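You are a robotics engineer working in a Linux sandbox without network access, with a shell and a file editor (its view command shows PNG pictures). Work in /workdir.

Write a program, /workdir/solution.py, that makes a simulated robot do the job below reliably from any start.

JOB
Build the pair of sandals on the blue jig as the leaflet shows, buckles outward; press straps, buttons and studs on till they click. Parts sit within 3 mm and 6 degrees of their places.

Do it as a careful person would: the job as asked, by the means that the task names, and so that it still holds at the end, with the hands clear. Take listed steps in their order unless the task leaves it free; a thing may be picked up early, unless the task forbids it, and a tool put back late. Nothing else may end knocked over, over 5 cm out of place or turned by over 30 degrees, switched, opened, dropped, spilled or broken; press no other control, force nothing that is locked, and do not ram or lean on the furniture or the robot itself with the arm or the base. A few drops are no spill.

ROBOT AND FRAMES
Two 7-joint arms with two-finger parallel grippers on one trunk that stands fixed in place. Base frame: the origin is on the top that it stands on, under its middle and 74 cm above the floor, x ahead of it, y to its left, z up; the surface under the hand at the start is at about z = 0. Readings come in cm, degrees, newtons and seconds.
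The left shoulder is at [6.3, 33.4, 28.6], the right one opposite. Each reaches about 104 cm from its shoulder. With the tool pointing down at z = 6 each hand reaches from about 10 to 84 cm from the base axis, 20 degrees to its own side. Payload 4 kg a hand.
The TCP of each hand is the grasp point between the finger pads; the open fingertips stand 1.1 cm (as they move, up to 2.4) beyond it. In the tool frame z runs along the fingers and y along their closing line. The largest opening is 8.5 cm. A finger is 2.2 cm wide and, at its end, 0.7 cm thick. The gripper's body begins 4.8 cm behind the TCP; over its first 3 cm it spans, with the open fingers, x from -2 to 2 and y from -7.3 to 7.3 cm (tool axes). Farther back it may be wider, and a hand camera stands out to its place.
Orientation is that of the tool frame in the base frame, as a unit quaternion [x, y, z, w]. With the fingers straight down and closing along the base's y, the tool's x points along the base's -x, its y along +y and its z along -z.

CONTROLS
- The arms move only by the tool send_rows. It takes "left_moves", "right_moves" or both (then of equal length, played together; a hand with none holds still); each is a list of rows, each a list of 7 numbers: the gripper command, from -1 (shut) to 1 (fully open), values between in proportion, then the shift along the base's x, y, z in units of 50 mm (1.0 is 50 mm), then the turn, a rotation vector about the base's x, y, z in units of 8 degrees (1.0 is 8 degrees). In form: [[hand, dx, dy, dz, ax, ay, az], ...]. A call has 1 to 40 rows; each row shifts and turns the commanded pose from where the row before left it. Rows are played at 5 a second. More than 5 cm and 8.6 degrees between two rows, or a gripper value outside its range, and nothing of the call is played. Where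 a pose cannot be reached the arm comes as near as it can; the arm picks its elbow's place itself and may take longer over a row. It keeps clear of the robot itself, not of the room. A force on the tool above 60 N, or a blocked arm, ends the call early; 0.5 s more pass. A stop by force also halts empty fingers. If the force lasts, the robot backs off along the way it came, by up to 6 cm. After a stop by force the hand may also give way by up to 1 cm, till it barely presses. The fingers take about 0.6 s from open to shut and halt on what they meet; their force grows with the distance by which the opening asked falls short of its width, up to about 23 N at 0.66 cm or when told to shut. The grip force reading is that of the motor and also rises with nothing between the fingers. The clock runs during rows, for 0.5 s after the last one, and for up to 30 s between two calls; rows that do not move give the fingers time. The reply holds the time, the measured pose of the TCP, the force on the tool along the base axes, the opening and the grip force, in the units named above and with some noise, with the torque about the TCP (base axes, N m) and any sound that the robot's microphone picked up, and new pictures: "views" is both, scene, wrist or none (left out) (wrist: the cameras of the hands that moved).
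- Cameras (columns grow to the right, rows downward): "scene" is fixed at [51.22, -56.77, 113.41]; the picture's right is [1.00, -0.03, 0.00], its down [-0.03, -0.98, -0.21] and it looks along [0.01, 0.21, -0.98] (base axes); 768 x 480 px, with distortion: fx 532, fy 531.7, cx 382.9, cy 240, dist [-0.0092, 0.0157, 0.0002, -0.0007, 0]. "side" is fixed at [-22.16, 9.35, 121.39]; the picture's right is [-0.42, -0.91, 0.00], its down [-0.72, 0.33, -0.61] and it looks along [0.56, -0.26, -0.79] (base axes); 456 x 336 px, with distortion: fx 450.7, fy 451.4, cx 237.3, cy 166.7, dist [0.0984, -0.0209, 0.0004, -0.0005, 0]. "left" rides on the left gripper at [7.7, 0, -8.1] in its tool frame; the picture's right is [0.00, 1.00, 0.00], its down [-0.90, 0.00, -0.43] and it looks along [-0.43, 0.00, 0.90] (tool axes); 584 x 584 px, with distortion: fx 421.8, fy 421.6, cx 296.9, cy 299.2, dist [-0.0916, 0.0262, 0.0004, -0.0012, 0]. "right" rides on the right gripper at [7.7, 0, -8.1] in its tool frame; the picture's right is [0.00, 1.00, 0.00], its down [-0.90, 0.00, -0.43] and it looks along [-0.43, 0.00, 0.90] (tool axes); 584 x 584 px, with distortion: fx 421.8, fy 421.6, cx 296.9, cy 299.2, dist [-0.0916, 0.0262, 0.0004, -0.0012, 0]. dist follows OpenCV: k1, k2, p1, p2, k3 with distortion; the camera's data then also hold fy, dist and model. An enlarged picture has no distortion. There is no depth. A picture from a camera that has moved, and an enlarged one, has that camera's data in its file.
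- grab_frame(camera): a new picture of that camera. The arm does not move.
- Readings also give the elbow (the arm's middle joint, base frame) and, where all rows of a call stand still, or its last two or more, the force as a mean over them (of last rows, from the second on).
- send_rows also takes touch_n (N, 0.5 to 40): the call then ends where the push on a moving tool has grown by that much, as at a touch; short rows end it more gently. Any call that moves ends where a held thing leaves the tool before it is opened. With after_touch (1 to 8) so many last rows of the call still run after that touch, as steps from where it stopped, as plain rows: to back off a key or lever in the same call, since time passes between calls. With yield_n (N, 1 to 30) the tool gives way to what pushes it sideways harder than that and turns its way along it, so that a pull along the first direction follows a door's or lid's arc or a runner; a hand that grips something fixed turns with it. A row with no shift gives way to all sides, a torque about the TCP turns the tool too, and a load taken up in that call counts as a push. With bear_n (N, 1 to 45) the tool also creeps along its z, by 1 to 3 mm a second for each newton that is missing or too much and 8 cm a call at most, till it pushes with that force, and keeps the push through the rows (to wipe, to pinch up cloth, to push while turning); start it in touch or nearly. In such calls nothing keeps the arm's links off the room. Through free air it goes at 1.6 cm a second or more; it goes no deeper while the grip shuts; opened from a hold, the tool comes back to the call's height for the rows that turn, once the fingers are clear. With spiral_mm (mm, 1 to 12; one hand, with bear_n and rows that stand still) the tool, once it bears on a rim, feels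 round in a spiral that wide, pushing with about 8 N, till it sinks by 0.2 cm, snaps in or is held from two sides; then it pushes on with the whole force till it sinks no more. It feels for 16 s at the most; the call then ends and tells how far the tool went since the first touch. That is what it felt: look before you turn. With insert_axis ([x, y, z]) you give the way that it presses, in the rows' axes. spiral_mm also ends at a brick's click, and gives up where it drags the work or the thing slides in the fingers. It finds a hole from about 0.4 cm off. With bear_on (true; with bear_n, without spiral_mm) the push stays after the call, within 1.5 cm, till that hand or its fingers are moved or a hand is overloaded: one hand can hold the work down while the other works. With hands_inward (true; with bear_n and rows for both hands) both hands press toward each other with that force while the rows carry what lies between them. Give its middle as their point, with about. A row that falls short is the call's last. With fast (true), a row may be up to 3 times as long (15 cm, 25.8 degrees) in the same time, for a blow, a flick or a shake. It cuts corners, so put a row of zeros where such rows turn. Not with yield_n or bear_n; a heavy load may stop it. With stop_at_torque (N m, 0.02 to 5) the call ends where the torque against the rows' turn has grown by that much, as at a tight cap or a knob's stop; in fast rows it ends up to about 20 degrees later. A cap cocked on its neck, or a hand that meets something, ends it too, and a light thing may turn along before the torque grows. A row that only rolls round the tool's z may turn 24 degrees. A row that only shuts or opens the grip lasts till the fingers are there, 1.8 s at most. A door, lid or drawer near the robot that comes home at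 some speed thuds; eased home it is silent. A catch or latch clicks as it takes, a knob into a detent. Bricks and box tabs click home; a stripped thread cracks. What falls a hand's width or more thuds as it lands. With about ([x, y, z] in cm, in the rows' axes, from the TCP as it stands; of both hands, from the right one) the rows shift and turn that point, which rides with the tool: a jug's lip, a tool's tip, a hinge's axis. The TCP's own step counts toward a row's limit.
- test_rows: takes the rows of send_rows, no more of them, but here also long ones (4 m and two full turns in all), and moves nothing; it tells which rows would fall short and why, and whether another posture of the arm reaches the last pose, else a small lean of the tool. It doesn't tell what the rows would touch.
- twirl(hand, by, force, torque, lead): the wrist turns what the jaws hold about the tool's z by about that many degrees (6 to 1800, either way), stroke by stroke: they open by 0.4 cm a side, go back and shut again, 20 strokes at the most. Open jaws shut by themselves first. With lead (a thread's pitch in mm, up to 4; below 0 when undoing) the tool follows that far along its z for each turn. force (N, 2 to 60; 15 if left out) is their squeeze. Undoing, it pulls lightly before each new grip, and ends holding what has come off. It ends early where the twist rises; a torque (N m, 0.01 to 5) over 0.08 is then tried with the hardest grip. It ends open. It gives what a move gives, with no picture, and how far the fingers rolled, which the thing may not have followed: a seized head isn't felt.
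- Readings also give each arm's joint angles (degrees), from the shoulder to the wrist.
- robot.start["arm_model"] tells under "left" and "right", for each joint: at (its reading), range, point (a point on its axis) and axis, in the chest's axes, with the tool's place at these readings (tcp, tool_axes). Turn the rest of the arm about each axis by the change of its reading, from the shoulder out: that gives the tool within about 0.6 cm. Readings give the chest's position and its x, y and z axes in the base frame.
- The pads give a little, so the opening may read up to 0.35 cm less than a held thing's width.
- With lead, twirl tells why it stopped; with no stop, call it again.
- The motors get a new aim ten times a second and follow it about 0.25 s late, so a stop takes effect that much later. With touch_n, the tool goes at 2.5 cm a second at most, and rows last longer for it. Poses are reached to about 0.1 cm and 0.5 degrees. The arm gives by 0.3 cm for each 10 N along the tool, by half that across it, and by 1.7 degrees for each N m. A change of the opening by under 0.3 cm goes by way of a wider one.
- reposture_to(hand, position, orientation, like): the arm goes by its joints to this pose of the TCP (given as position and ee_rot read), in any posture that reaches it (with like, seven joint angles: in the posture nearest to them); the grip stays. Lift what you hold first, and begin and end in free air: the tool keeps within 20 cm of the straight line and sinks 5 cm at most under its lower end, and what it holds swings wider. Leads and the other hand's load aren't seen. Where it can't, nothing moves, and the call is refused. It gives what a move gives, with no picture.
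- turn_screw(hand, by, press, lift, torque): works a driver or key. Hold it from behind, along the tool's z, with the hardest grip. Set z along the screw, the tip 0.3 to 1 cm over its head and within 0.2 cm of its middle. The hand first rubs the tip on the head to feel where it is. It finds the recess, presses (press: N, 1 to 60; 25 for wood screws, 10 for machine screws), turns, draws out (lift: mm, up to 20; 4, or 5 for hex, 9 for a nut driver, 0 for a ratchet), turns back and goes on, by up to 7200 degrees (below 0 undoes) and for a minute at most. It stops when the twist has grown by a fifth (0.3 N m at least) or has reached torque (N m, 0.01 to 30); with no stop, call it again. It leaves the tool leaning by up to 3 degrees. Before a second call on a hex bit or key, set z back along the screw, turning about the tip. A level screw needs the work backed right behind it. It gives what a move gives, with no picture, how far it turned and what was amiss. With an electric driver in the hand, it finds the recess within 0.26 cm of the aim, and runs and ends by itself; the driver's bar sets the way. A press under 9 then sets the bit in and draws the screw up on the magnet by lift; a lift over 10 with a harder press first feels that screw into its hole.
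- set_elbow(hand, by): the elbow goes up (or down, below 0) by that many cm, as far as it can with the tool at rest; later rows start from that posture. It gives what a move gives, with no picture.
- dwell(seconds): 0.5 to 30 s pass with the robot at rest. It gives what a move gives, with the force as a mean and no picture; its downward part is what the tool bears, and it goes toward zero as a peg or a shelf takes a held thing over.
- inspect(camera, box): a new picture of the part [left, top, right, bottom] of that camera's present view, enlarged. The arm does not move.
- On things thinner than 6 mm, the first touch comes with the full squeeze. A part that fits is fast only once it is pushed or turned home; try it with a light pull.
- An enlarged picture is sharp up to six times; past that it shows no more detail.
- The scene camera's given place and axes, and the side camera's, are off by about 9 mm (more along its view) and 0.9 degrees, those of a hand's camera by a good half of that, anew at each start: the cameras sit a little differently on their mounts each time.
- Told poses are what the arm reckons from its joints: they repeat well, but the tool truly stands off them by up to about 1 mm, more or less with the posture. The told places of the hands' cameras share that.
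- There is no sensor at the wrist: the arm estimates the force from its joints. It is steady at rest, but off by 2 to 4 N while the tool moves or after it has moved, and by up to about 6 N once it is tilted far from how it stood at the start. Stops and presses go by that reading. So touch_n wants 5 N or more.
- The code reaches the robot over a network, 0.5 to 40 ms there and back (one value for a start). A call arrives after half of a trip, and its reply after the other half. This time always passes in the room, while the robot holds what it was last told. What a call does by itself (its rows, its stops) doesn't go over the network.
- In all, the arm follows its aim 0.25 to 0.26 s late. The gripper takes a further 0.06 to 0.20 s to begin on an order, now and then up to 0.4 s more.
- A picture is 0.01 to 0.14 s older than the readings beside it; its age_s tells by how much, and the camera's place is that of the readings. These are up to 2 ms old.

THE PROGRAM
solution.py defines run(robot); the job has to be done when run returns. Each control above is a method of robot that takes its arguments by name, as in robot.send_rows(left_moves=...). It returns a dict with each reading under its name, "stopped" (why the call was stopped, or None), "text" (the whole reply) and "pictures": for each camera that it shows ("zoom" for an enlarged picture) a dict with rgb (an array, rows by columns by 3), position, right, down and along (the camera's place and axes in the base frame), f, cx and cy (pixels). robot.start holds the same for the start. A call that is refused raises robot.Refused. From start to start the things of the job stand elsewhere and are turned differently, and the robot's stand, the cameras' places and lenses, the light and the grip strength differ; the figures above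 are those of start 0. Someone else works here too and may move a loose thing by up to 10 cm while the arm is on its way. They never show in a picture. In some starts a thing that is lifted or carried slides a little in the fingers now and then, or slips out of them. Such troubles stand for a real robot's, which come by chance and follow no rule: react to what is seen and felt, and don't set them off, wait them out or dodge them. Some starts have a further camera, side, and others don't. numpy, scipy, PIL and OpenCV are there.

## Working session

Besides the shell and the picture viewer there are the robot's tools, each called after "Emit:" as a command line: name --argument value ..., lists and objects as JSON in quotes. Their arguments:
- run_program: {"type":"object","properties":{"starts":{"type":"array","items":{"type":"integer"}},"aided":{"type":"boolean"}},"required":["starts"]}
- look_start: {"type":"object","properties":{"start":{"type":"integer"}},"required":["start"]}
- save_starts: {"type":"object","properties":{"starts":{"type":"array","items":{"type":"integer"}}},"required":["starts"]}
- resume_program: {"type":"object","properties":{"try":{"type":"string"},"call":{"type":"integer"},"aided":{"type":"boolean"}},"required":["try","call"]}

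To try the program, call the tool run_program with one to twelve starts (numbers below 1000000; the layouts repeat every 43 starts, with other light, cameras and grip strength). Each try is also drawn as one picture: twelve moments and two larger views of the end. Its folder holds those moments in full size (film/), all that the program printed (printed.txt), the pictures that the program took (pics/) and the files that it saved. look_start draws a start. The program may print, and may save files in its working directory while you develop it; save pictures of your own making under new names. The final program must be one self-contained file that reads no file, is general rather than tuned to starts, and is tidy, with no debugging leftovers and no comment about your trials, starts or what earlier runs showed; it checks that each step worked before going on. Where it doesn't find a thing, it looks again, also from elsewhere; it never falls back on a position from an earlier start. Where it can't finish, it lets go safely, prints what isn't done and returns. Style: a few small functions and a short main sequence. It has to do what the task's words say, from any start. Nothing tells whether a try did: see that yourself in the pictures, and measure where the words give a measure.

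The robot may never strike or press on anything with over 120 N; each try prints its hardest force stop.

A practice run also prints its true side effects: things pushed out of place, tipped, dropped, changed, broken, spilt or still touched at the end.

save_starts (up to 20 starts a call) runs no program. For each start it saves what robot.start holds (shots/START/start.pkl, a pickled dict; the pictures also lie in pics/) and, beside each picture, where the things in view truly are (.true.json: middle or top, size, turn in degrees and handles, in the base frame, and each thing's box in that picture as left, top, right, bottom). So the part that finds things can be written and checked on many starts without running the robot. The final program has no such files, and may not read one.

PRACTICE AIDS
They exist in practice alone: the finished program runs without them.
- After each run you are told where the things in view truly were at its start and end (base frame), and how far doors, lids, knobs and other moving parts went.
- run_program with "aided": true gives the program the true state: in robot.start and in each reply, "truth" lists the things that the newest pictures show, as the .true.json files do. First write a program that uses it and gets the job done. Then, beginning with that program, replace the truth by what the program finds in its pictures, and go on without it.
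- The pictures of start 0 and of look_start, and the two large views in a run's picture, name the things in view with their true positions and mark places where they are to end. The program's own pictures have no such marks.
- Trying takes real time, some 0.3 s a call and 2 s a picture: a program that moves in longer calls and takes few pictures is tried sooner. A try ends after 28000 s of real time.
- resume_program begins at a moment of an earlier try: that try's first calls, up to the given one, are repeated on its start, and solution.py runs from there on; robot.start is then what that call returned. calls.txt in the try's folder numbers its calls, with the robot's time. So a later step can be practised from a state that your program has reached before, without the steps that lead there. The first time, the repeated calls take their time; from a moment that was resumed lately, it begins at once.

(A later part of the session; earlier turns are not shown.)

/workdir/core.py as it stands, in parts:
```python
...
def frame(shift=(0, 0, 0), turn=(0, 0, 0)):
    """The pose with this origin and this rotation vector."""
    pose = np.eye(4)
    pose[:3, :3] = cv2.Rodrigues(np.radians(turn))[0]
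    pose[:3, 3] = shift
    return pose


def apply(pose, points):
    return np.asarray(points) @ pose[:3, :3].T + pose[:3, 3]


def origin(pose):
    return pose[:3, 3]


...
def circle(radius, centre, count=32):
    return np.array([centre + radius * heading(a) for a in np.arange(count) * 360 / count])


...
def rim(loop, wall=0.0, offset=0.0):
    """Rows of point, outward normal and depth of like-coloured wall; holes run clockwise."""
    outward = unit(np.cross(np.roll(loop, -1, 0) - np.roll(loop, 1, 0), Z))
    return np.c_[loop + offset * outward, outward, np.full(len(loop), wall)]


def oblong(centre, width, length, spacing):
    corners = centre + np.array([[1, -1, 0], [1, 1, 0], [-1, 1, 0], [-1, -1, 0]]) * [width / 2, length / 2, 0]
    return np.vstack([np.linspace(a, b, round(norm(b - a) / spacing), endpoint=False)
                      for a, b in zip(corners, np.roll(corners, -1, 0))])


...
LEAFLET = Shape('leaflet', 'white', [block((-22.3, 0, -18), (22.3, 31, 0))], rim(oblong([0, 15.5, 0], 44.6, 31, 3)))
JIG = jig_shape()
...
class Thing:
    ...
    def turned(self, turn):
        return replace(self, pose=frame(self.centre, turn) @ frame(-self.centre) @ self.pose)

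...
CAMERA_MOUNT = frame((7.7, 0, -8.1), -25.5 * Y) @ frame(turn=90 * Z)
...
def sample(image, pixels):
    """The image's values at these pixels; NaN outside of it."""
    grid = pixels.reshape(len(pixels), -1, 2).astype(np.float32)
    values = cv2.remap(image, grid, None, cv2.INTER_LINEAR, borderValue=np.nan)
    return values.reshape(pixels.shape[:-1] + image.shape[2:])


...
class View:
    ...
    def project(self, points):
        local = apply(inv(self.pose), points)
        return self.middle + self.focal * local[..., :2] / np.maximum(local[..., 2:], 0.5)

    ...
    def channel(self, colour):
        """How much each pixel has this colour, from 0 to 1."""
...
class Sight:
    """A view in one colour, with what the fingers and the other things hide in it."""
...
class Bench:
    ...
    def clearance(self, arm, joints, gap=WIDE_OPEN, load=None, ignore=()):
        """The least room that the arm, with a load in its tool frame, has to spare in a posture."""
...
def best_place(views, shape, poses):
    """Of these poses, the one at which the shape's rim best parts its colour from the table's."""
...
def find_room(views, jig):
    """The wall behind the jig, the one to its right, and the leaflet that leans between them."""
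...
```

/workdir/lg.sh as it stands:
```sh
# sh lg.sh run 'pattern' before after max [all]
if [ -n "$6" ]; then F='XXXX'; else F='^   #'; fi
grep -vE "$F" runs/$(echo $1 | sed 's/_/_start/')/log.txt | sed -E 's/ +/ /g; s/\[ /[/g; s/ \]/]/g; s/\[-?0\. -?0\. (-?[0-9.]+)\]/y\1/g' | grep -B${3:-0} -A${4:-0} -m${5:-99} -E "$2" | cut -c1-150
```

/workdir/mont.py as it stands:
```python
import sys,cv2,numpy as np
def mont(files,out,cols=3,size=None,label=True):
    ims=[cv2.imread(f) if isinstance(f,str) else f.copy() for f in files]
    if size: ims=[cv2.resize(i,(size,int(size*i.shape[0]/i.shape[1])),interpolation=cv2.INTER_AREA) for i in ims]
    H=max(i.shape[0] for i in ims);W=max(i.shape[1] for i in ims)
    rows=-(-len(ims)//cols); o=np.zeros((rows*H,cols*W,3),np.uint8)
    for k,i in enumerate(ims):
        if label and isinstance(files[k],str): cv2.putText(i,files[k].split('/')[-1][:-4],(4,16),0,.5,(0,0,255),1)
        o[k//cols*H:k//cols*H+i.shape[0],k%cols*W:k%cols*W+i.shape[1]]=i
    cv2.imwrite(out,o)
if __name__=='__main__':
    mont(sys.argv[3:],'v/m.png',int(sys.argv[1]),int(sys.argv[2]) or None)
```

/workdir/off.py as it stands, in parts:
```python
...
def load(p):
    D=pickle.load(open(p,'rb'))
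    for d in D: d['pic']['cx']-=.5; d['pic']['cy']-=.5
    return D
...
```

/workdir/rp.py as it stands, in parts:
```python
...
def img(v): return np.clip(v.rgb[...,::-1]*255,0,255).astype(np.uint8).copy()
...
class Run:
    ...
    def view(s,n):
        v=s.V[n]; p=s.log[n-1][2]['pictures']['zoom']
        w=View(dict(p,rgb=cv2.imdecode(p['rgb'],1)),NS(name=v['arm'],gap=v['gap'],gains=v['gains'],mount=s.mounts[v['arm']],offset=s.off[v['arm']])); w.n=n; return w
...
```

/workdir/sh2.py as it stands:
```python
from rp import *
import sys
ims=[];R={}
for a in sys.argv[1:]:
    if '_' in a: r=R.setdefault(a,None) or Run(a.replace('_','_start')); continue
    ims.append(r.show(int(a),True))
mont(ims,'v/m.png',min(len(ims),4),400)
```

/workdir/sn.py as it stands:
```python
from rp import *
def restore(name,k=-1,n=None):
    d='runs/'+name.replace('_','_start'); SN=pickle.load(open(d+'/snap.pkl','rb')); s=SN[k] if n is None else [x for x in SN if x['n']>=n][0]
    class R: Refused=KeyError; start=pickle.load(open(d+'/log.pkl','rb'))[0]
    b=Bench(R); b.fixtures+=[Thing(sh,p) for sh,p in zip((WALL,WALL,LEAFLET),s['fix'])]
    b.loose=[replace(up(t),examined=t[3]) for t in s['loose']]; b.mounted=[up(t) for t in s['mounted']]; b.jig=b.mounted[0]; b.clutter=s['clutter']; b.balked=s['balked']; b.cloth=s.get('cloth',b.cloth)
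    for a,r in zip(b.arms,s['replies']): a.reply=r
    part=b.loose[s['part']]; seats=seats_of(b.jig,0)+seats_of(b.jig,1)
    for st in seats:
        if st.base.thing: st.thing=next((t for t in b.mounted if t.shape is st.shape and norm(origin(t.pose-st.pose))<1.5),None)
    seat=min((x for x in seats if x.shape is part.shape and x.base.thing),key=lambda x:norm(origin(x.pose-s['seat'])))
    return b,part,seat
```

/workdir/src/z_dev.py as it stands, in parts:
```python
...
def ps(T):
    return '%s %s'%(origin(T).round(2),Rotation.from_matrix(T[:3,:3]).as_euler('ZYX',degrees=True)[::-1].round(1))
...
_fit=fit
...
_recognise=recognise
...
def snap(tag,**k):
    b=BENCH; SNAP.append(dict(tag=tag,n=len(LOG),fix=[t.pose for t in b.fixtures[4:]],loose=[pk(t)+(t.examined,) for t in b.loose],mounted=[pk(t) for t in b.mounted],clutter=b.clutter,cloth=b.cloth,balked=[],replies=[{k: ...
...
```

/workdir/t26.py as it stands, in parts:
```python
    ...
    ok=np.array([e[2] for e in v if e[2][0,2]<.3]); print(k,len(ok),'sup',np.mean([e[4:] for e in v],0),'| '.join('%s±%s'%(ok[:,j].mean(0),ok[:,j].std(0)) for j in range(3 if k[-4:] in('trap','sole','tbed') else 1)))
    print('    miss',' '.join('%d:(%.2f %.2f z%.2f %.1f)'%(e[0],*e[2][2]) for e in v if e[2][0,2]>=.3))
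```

View /workdir/v/m.png

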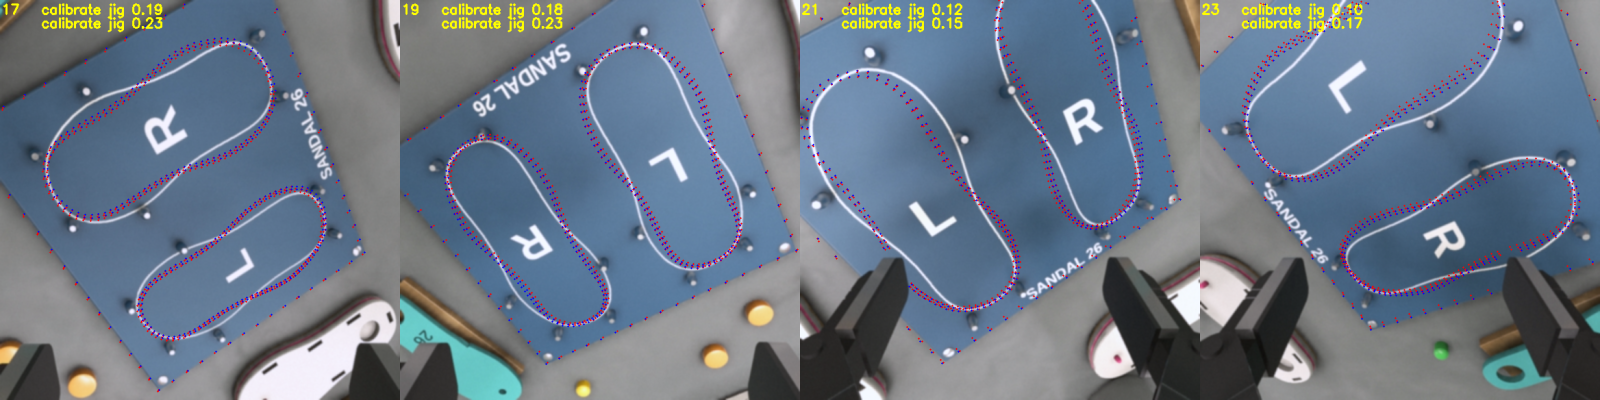

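```bash
cd /workdir && cat > t62.py <<'EOF'
from rp import *
seen=set(); out=[]
def fit_jig(jig,sight): return S._fit(S._fit(jig, [sight], (2, 2, 1, 0, 0, 3), 2.0), [sight], (1, 1, 1, 2, 2, 2), 0.4)
for d in sorted(glob.glob('runs/01[5-8]_*'))[::-1]:
    s=d[14:]
    if s in seen: continue
    seen.add(s); r=Run(d[5:]); r.mounts={h:CAMERA_MOUNT for h in r.mounts}; v=r.view(min(r.V)); si=Sight(v,'blue')
    for j in S._recognise(si,[JIG]):
        cal=[f['b'][2] for f in r.fits if f['who']=='calibrate'][1::2]
        out.append('%s %.2f %s c%.2f'%(s,j.support,np.array([fit_jig(j.turned(a*Z),si).support for a in (0,90,180,270)]),min(cal)))
print('; '.join(out))
EOF
python3 t62.py; sh lg.sh 018_2 'above 60|force on the tool' 7 2 1 all | cut -c1-170; grep -c 'above' runs/018_start2/log.txt
```

```text
8 0.59 [0.64 0.1  0.29 0.1 ] c0.88; 5 0.59 [0.69 0.11 0.28 0.11] c0.86; 4 0.46 [0.68 0.12 0.28 0.1 ] c0.96; 26 0.31 [0.32 0.1  0.27 0.1 ] c0.93; 21 0.68 [0.7  0.11 0.29 0.1 ] c0.98; 2 0.52 [0.45 0.1  0.27 0.11] c0.78; 14 0.53 [0.71 0.13 0.28 0.13] c0.98; 13 0.44 [0.77 0.11 0.28 0.1 ] c0.92; 12 0.54 [0.7  0.12 0.29 0.1 ] c0.95; 11 0.27 [0.27 0.09 0.21 0.09] c0.15; 10 0.65 [0.87 0.13 0.29 0.12] c0.93; 1 0.65 [0.76 0.11 0.28 0.11] c0.79; 28 0.61 [0.78 0.11 0.3  0.12] c0.91; 9 0.71 [0.68 0.11 0.29 0.1 ] c0.79; 6 0.63 [0.78 0.1  0.29 0.12] c0.90; 27 0.44 [0.97 0.13 0.3  0.12] c0.93; 24 0.37 [0.29 0.1  0.27 0.1 ] c0.92; 23 0.47 [0.86 0.12 0.29 0.12] c0.91; 20 0.40 [0.33 0.09 0.27 0.1 ] c0.96; 16 0.83 [0.9  0.1  0.3  0.11] c0.96; 15 0.39 [0.46 0.11 0.28 0.1 ] c0.76; 7 0.68 [0.93 0.11 0.29 0.11] c0.90; 3 0.41 [0.48 0.11 0.28 0.1 ] c0.96; 0 0.48 [0.5  0.11 0.28 0.11] c0.76
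 #790 t1420 repo r p[28.31 17.75 22.6] F[-2. -0. 1.] gap 8.48 [72 49 -2 50 14 96 -12] 
 #791 t1423 repo r p[75.3 -16.07 16.1] F[-3. 8. -11.] gap 8.56 [24 62 1 35 24 80 -47] stopped (right hand): the arm was blocked; the commanded pose is
 #792 t1425 repo r p[76.64 -16.27 15.81] F[-5. 2. -2.] gap 8.56 [21 60 0 40 20 73 -32] stopped (right hand): the arm was blocked (hand on something ou
 #793 t1426 repo r p[74.64 -17.81 14.71] F[-11. 1. -3.] gap 8.63 [21 51 -1 62 26 54 -45] stopped (right hand): the arm was blocked (hand on something 
 #794 t1429 repo r p[76.97 -17.46 15.3] F[-2. 3. 0.] gap 8.60 [17 55 -3 50 18 61 -16] stopped (right hand): the arm was blocked (hand on something out
 #795 t1430 repo r p[75.75 -18.99 15.45] F[-4. 2. -1.] gap 8.60 [15 48 -3 66 19 47 -12] stopped (right hand): the arm was blocked (hand on something o
 #796 t1433 repo r p[75.75 -20.14 16.69] F[-3. 1. -2.] gap 8.53 [10 46 -4 68 9 43 15] stopped (right hand): the arm was blocked (hand on something out
 #797 t1436 repo r p[72.71 -20.5 13.74] F[-3. 1. -1.] gap 8.56 [17 46 -2 75 29 42 -32] stopped (right hand): the force on the tool passed its limit at
 #798 t1438 repo r p[72.23 -20.41 15.14] F[-4. 3. 0.] gap 8.60 [14 42 -2 79 19 37 -43] stopped (right hand): the force on the tool passed its limit at
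 #799 t1440 repo r p[71.44 -20.65 15.4] F[-5. 3. -0.] gap 8.60 [8 39 -3 87 2 26 -34] stopped (right hand): the force on the tool passed its limit at 7
0
```

```bash
cd /workdir && cat > t63.py <<'EOF'
from sn import *
for d in sorted(glob.glob('runs/01[6-8]_*')):
    SN=pickle.load(open(d+'/snap.pkl','rb'))
    if not SN: continue
    s=SN[0]; J=s['mounted'][0][1]; F=[inv(J)@f for f in s['fix']]
    print(d[5:].replace('start',''),'%.0f %.0f'%(norm(origin(F[0])),norm(origin(F[1]))),origin(F[2])[:2].round(),round(np.degrees(np.arctan2(F[2][1,0],F[2][0,0]))),end='; ')
b,part,seat=restore('018_2'); r=Run('018_start2'); ims=[]
for n in sorted(r.V)[1:7]:
    v=r.view(n); im=img(v)
    for f in b.fixtures[4:]:
        for u in v.project(apply(f.pose,f.shape.rims[:,:3])): cv2.circle(im,tuple(u.astype(int).tolist()),2,(0,0,255),-1)
    ims.append(im)
mont(ims[1:5],'v/m.png',4,400)
a=b.arms[1]; a.reply=r.log[789][2]; goal=np.array(r.log[790][1]['like'])*a.signs; q=np.array(r.log[790][2]['right_joint angles'])
print(a.joints,goal,[round(b.clearance(a,x),1) for x in np.linspace(a.joints,goal,14)],b.clearance(a,q*a.signs))
EOF
python3 t63.py
```

```text
016_14 46 46 [ 2. 26.] 3; 016_15 46 46 [-1. 25.] 0; 016_16 46 45 [ 2. 26.] 0; 016_2 44 45 [ 9. 17.] 0; 016_20 47 45 [-2. 26.] -1; 016_23 45 45 [-9. 24.] 1; 016_24 44 45 [12. 20.] -1; 016_26 47 46 [ 2. 26.] -2; 016_27 45 46 [ 3. 23.] 4; 016_28 46 45 [-1. 26.] 0; 016_6 45 45 [11. 25.] -3; 016_9 45 45 [ 1. 24.] -2; 017_1 46 46 [-0. 26.] -2; 017_12 46 46 [-1. 26.] 0; 017_14 45 46 [-0. 26.] 1; 017_2 46 46 [ 9. 19.] 0; 017_21 46 46 [ 2. 24.] 0; 017_26 46 46 [ 2. 25.] -3; 017_28 46 46 [-1. 26.] 0; 017_5 46 46 [ 0. 26.] 0; 018_1 46 46 [-0. 26.] -2; 018_10 46 46 [-1. 24.] 0; 018_12 46 46 [-1. 26.] 0; 018_13 46 46 [ 1. 26.] 1; 018_14 46 46 [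 2. 25.] 3; 018_2 46 46 [ 9. 19.] 0; 018_21 46 46 [ 2. 24.] 0; 018_26 46 46 [ 2. 25.] -3; 018_4 46 46 [-2. 25.] 0; 018_5 46 46 [ 0. 26.] 0; 018_8 46 46 [ 2. 24.] -3; [ 72.3  48.8   2.2  49.5 -14.1  96.5  12.2] [ 18.05  67.85   0.    24.42 -41.27  86.72  48.12] [np.float64(6.7), np.float64(8.8), np.float64(8.6), np.float64(9.6), np.float64(9.6), np.float64(8.3), np.float64(6.9), np.float64(3.4), np.float64(1.8), np.float64(2.0), np.float64(2.6), np.float64(3.8), np.float64(5.6), np.float64(7.7)] 1.2459730143983438
```

View /workdir/v/m.png

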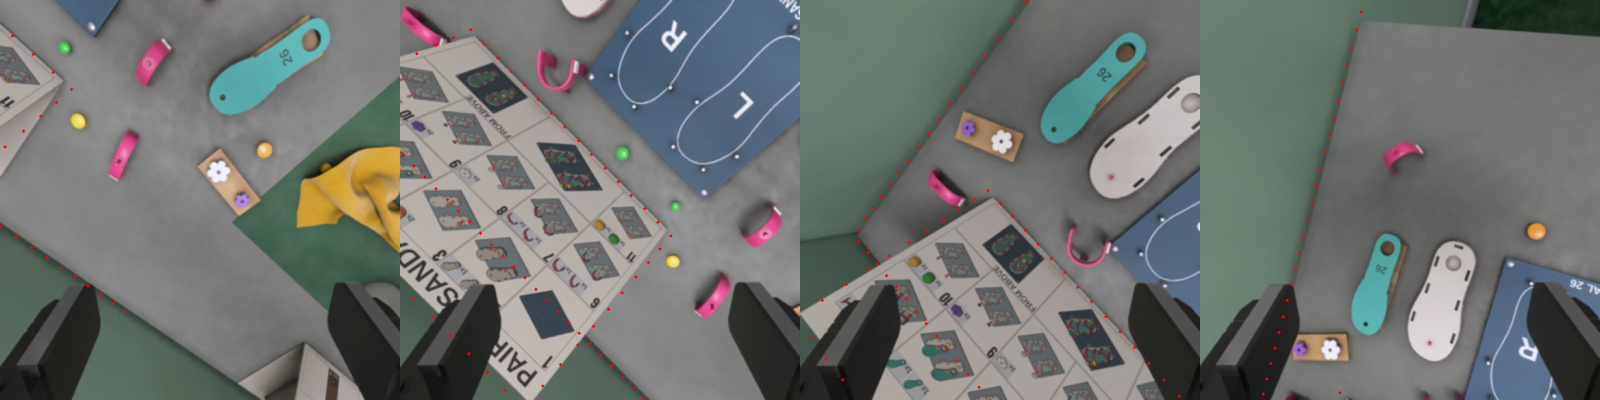

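```bash
cd /workdir && cat > t64.py <<'EOF'
from sn import *
seen=set(); ims=[]
for d in sorted(glob.glob('runs/01[5-8]_*'))[::-1]:
    SN=pickle.load(open(d+'/snap.pkl','rb')) if os.path.exists(d+'/snap.pkl') else []
    if not SN or d[14:] in seen: continue
    seen.add(d[14:]); s=SN[0]; J=s['mounted'][0][1]; r=Run(d[5:]); views=[r.view(n) for n in sorted(r.V)[1:7]]
    t=time.time(); back=find_room(views,Thing(JIG,J))[0]; t1=time.time()
    places = product(np.arange(-16, 20, 1.0), np.arange(-30, -12, 1.0), (-3, 0, 3),range(45,76,5))
    L = best_place(views, LEAFLET, [back.pose @ frame((x, y, 0), skew * Z) @ frame(turn=inc * X) for x, y, skew,inc in places]); t2=time.time()
    F=S._fit(L,[Sight(v,'white') for v in views],(2,2,1,5,0,3),2.5,J)
    print(d[14:],ps(inv(J)@L.pose),ps(inv(J)@F.pose),'%.2f %.1f'%(F.support,t2-t1))
    if d[14:] in('2','24','6','23','27','1','8','14'):
        v=views[2]; im=img(v)
        for f,c in ((L,(0,0,255)),(F,(0,255,0))):
            for u in v.project(apply(f.pose,f.shape.rims[:,:3])): cv2.circle(im,tuple(u.astype(int).tolist()),3,c,-1)
        cv2.putText(im,d[14:],(5,25),0,1,(0,255,255),2); ims.append(im)
mont(ims,'v/m.png',4,380)
EOF
python3 t64.py | sed -E 's/ +/ /g'
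```

```text
8 [ 1. 24.6 0. ] [60. 0. -3.] [ 2.65 25.26 -2.1 ] [65.3 0.2 -2.1] 0.00 1.1
5 [-2. 25.6 -0. ] [60. 0. 0.] [-2.21 25.42 0.47] [60.1 -0. 0.8] 0.00 1.0
4 [-2. 24. 0.] [50. 0. 3.] [-3.5 25.87 4.41] [39. 0.3 -0.4] 0.00 1.2
26 [ 1. 24.6 0. ] [65. 0. 0.] [ 2.52 24.6 0.35] [64.8 -0. -1.3] 0.00 1.1
21 [ 3. 24.6 -0. ] [65. 0. 0.] [ 3.12 24.62 -1.01] [60.2 0.1 1.7] 0.00 1.0
2 [10. 18.6 0. ] [60. 0. 0.] [10.08 18.64 0.66] [60.3 -0. 0.6] 0.00 1.0
14 [ 0. 25.2 0. ] [50. 0. 0.] [-0.7 23.46 5.12] [38.1 0.2 2.4] 0.00 0.9
13 [-1.45 25.98 0. ] [60. 0. -2.] [-1.42 25.35 0.79] [59.7 -0. 0.1] 0.00 1.0
12 [-1. 25.6 0. ] [60. 0. 0.] [-1.16 25.63 0.32] [60.1 0. -0.2] 0.00 1.0
10 [-0.43 24.6 -0. ] [60. 0. 1.] [-1.11 24.25 0.81] [59.6 0. -0.2] 0.00 0.9
1 [-0.45 26. 0. ] [60. 0. -2.] [-0.31 26.22 -1.45] [58.9 -0. -1.5] 0.00 0.9
28 [-1. 25.6 0. ] [60. 0. 0.] [-1.25 25.54 0.48] [60.4 0. -0.1] 0.00 1.0
9 [ 1.56 25.03 0. ] [50. 0. -2.] [ 1.69 24.7 -0.42] [51.3 0. -1. ] 0.00 1.2
6 [12. 25.2 0. ] [50. 0. -3.] [12.32 25.31 -1.29] [54. 0.2 -1.4] 0.00 1.2
27 [ 2. 23.6 -0. ] [55. 0. 3.] [ 1.58 23.73 0.65] [60.7 -0.2 1.8] 0.00 1.2
24 [11. 21.6 0. ] [50. 0. -3.] [12.01 22.77 -5.16] [59. 0.3 -0.9] 0.00 0.9
23 [-9. 23.6 0. ] [55. 0. 0.] [-6.84 24.1 -0.61] [60.3 -0.1 1.3] 0.00 0.8
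20 [ 1. 25.6 0. ] [60. 0. 0.] [ 1.22 25.49 0.47] [59.7 -0. -0. ] 0.00 0.9
16 [ 4.45 25.53 0. ] [65. 0. 2.] [ 3.39 24.84 1.18] [62.6 0.1 1.3] 0.00 0.8
15 [-1. 25.6 0. ] [65. 0. 0.] [-1.15 25.72 0.2 ] [60.9 -0. -0.1] 0.00 1.0
7 [11. 24.6 0. ] [60. 0. 3.] [11.1 24.33 1.2 ] [49.2 0.7 4.4] 0.00 1.1
3 [ 3. 24.6 0. ] [45. 0. 0.] [ 1.19 25.11 -0.23] [43.9 -0. -0.3] 0.00 1.2
0 [ 1. 23.6 -0. ] [50. 0. 3.] [ 1.71 24.93 -2.35] [60.1 -0.6 3.4] 0.00 0.9
```

View /workdir/v/m.png

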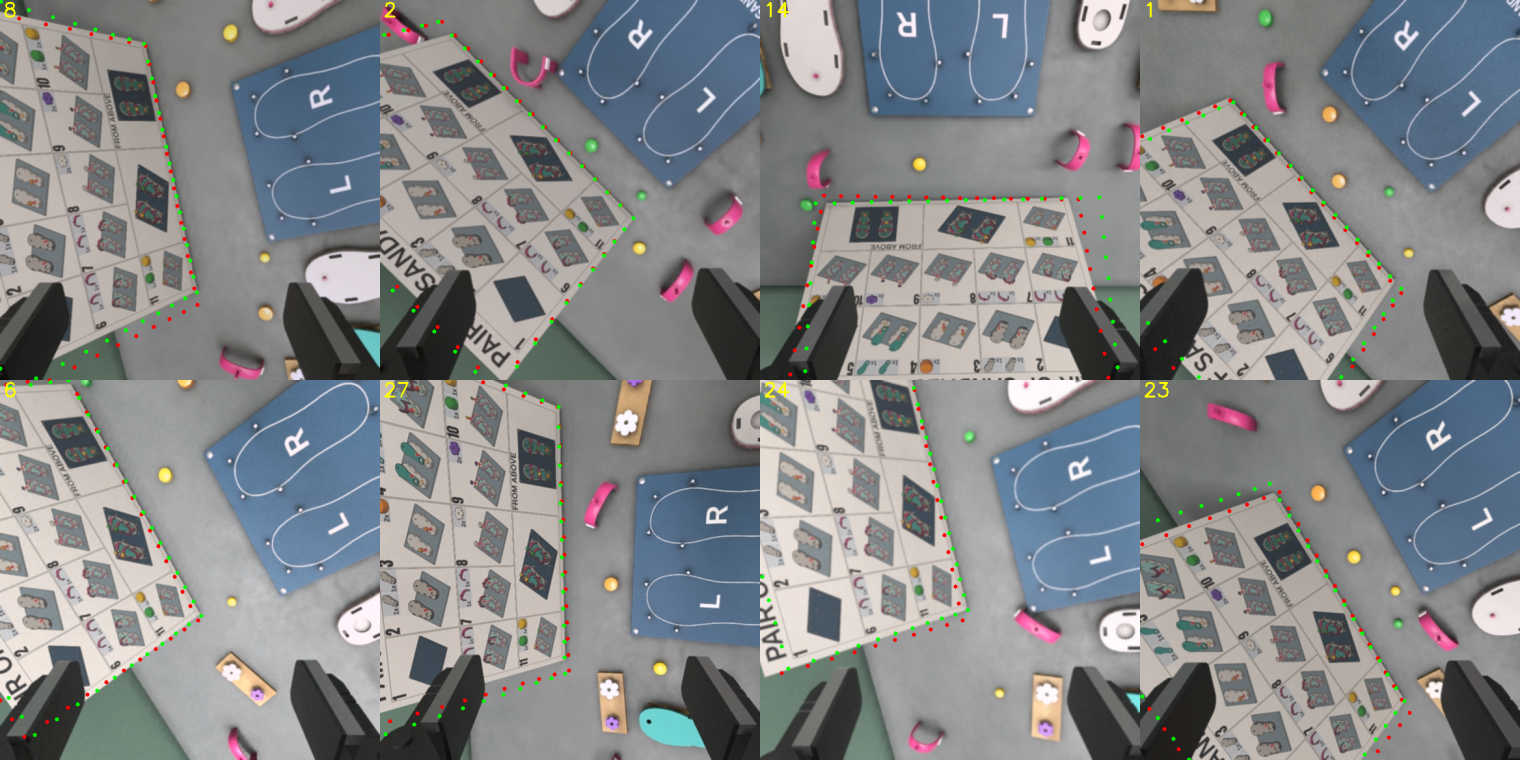

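```bash
cd /workdir && cat > t65.py <<'EOF'
from sn import *
from scipy.optimize import minimize
seen=set()
def score(views,J,x,eps):
    W,Ln,inc=x[3:6]; rims=rim(oblong([0,15.5,0],44.6,31,1.5)); P=rims[:,:3]*[W/44.6,Ln/31,1]
    pose=J@frame((x[0],x[1],x[6]),x[2]*Z)@frame(turn=inc*X); s=0
    for v in views:
        a,b=(sample(v.channel('white'),v.project(apply(pose,P+eps*k*rims[:,3:6]))) for k in(-1,1))
        s+=np.nansum(np.clip(a-b,-.15,.15))
    return -s+ (x[6]-.3)**2
for d in sorted(glob.glob('runs/01[5-8]_*'))[::-1]:
    SN=pickle.load(open(d+'/snap.pkl','rb')) if os.path.exists(d+'/snap.pkl') else []
    if not SN or d[14:] in seen: continue
    seen.add(d[14:]); s=SN[0]; J=s['mounted'][0][1]; r=Run(d[5:]); views=[r.view(n) for n in sorted(r.V)[:7]]
    F=inv(J)@s['fix'][2]; best=None
    for Ln in (30,34,38):
        x=np.r_[F[0,3],F[1,3],0,43,Ln,60,.3]
        for eps in (1.5,.7,.35):
            o=minimize(lambda x:score(views,J,x,eps),x,method='Nelder-Mead',options=dict(initial_simplex=np.vstack([x,x+np.eye(7)*eps*1.5]),maxfev=300)); x=o.x
        if best is None or o.fun<best.fun: best=o
    print(d[14:],best.x.round(1),round(best.fun),end='; ')
EOF
python3 t65.py | sed -E 's/ +/ /g'
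```

```text
8 [ 2.4 24.4 -2.5 42.1 28.3 63. 0.1] -24; 5 [-1. 25.7 0.9 42.3 30.3 61.5 0.2] -21; 4 [-0.7 24.3 2.2 42.1 28.2 63. 0.2] -26; 26 [ 2.4 24.9 -1.2 42.3 29.3 64.3 -0.2] -24; 21 [ 2.3 24.3 1.6 42.1 29.7 61.4 0.1] -22; 2 [ 8.7 18.8 0.4 41.8 30.4 62.8 0.3] -26; 14 [ 0.7 25.6 1.4 42.2 30.8 61. 0.1] -20; 13 [-0.1 25.4 0.3 42.2 29.8 61.1 0.3] -20; 12 [-0. 25.8 -0.2 42. 29.6 62.8 0.3] -24; 10 [ 0.2 24.6 -0.3 42.2 29.3 62.8 0. ] -24; 1 [ 0.8 25.6 -1.6 42.1 30.2 62.4 0.2] -24; 28 [-0. 25.7 0.2 41.8 29.4 62.8 0.3] -24; 9 [ 2. 24.3 -0.9 42. 27.8 61.9 0.3] -25; 6 [12. 24.8 -1.2 42. 31.3 62.6 0.2] -21; 27 [ 2.9 23.8 1.7 42.1 28.5 62.4 0.3] -22; 24 [12.5 21. -1.4 44.1 27.6 62.6 0.3] -21; 23 [-7.5 23.8 1.4 42.1 27.7 62.4 0.3] -25; 20 [-0.1 25.6 -0.1 41.9 30.2 62.8 0.2] -22; 16 [ 3. 25.2 1.4 41.7 29.9 61.2 0.3] -23; 15 [-0.1 25.7 -0.1 41.7 30.3 63. 0.2] -23; 7 [ 2.2 24.1 3.9 41.8 25.6 64.7 0.2] -24; 3 [ 2.1 24.9 -0.5 42.2 30.1 61.9 0.1] -23; 0 [ 1.4 23.8 3.5 41.8 28. 62.2 0.2] -26; 
```

```bash
cd /workdir && sh lg.sh 018_5 'PLAN green stud.*RELAY' 0 34 2 all | grep -v 'repo' | sed -n '1,27p' | cut -c1-135; A=$(sh lg.sh 018_5 'PLAN green stud.*RELAY' 0 6 1 | grep -oE '(fit|load|see) #[0-9]+' | grep -oE '[0-9]+' | head -4); B=$(sh lg.sh 018_13 'PLAN yellow stud.*RELAY' 0 6 1 | grep -oE '(fit|load|see) #[0-9]+' | grep -oE '[0-9]+' | head -4); python3 sh2.py 018_5 $A 018_13 $B; sh lg.sh 018_5 leant 3 2 1 all
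```

```text
PLAN green stud [55.72 2.14 0.98] [-179.6 0.9 1.8] 0.98 right tilt 40 cost 1492 593 RELAY [40.66 8.08 0.98] [-55.7 72. 93.] cpu 2.3
 #904 t1612 send r p[54.92 2.33 4.46] F[-1. 2. 3.] gap 2.96 
 fit #905 pick_up green stud [0.25 0.09 -0.15] y-0. 0.91
 #906 t1614 send r p[55.15 2.22 2.8] F[-1. -0. 2.] gap 2.96 
 #907 t1615 send r p[55.19 2.24 2.52] F[-0. 2. 3.] gap 2.96 
 #908 t1616 send r p[55.19 2.24 2.52] F[0. 2. 3.] gap 2.96 
 #909 t1617 send r p[55.18 2.23 2.56] F[-1. 1. 3.] gap 2.00 
 load #910 [0.28 0.02 0.] y0. 0.98
 #911 t1619 send r p[47.56 3.98 13.4] Fy1. gap 2.00 
 #912 t1621 send r p[48.59 -1.72 14.68] F[-0. 2. 3.] gap 2.00 
 #914 t1623 send r p[46.15 -4.2 15.84] F[-1. 1. 2.] gap 2.00 
 #916 t1626 send r p[42.69 -2.76 18.4] F[0. 1. 2.] gap 2.00 
 #918 t1628 send r p[40.32 0.14 14.24] F[-1. -0. 2.] gap 2.00 
 #920 t1631 send r p[39.91 3.93 12.3] F[-0. 2. 2.] gap 2.00 
 #922 t1633 send r p[42.26 7.16 12.05] F[-0. 1. 0.] gap 2.00 
 load #924 [-0.12 0.03 -0.] y-0.4 0.61
 #925 t1639 send r p[42.09 7.23 3.48] F[0. 2. 0.] gap 2.00 
 #926 t1642 send r p[42.15 7.23 2.21] F[0. 2. 2.] gap 2.00 TOUCH
 #927 t1643 send r p[42.15 7.23 2.2] F[1. 2. 1.] gap 2.88 
 #928 t1645 send r p[42.21 7.24 12.05] F[-0. 2. 0.] gap 2.88 
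 #929 t1646 send r p[42.21 7.23 12.03] F[0. 2. 0.] gap 8.52 
 see #931 #933 green stud (1.00) -> green stud [39.08 8.94 0.31] y-19.5 0.99 cpu 3.6
 fit #935 shows_underside green stud [0.05 -0.05 0.] y-0. 1.00
 FLIP #935 green stud True [] 
PLAN green stud [39.08 8.94 1.16] [-179.3 1. -18.1] 1.0 right tilt 40 cost 1485 577 RELAY [46.1 7.87 0.98] [-70.2 58.5 47.1] cpu 2.7
 #937 t1669 send r p[38.55 9.54 4.44] F[-1. 0. 3.] gap 2.96 
 fit #938 pick_up green stud [0.09 0.06 -0.07] [-0.1 -0.1 -5.1] 0.86
 #557 t1002 repo l p[62.8 -20.59 13.39] F[0. 1. 0.] gap 3.12 [24 63 -2 63 -74 52 114] 
 load #558 [-0.11 0.06 -0.] y3.8 0.50
 #559 t1007 send l p[62.91 -20.63 3.81] F[1. 2. -0.] gap 3.12 
 #560 t1010 send l p[63. -20.67 2.7] F[0. 2. 3.] gap 3.12 the left forearm leant on something, up to 8 N TOUCH
 #561 t1011 send l p[62.99 -20.66 2.68] F[1. 3. 1.] gap 4.08 
 #562 t1013 send l p[62.82 -20.64 13.34] F[-2. 1. -0.] gap 4.08 
```

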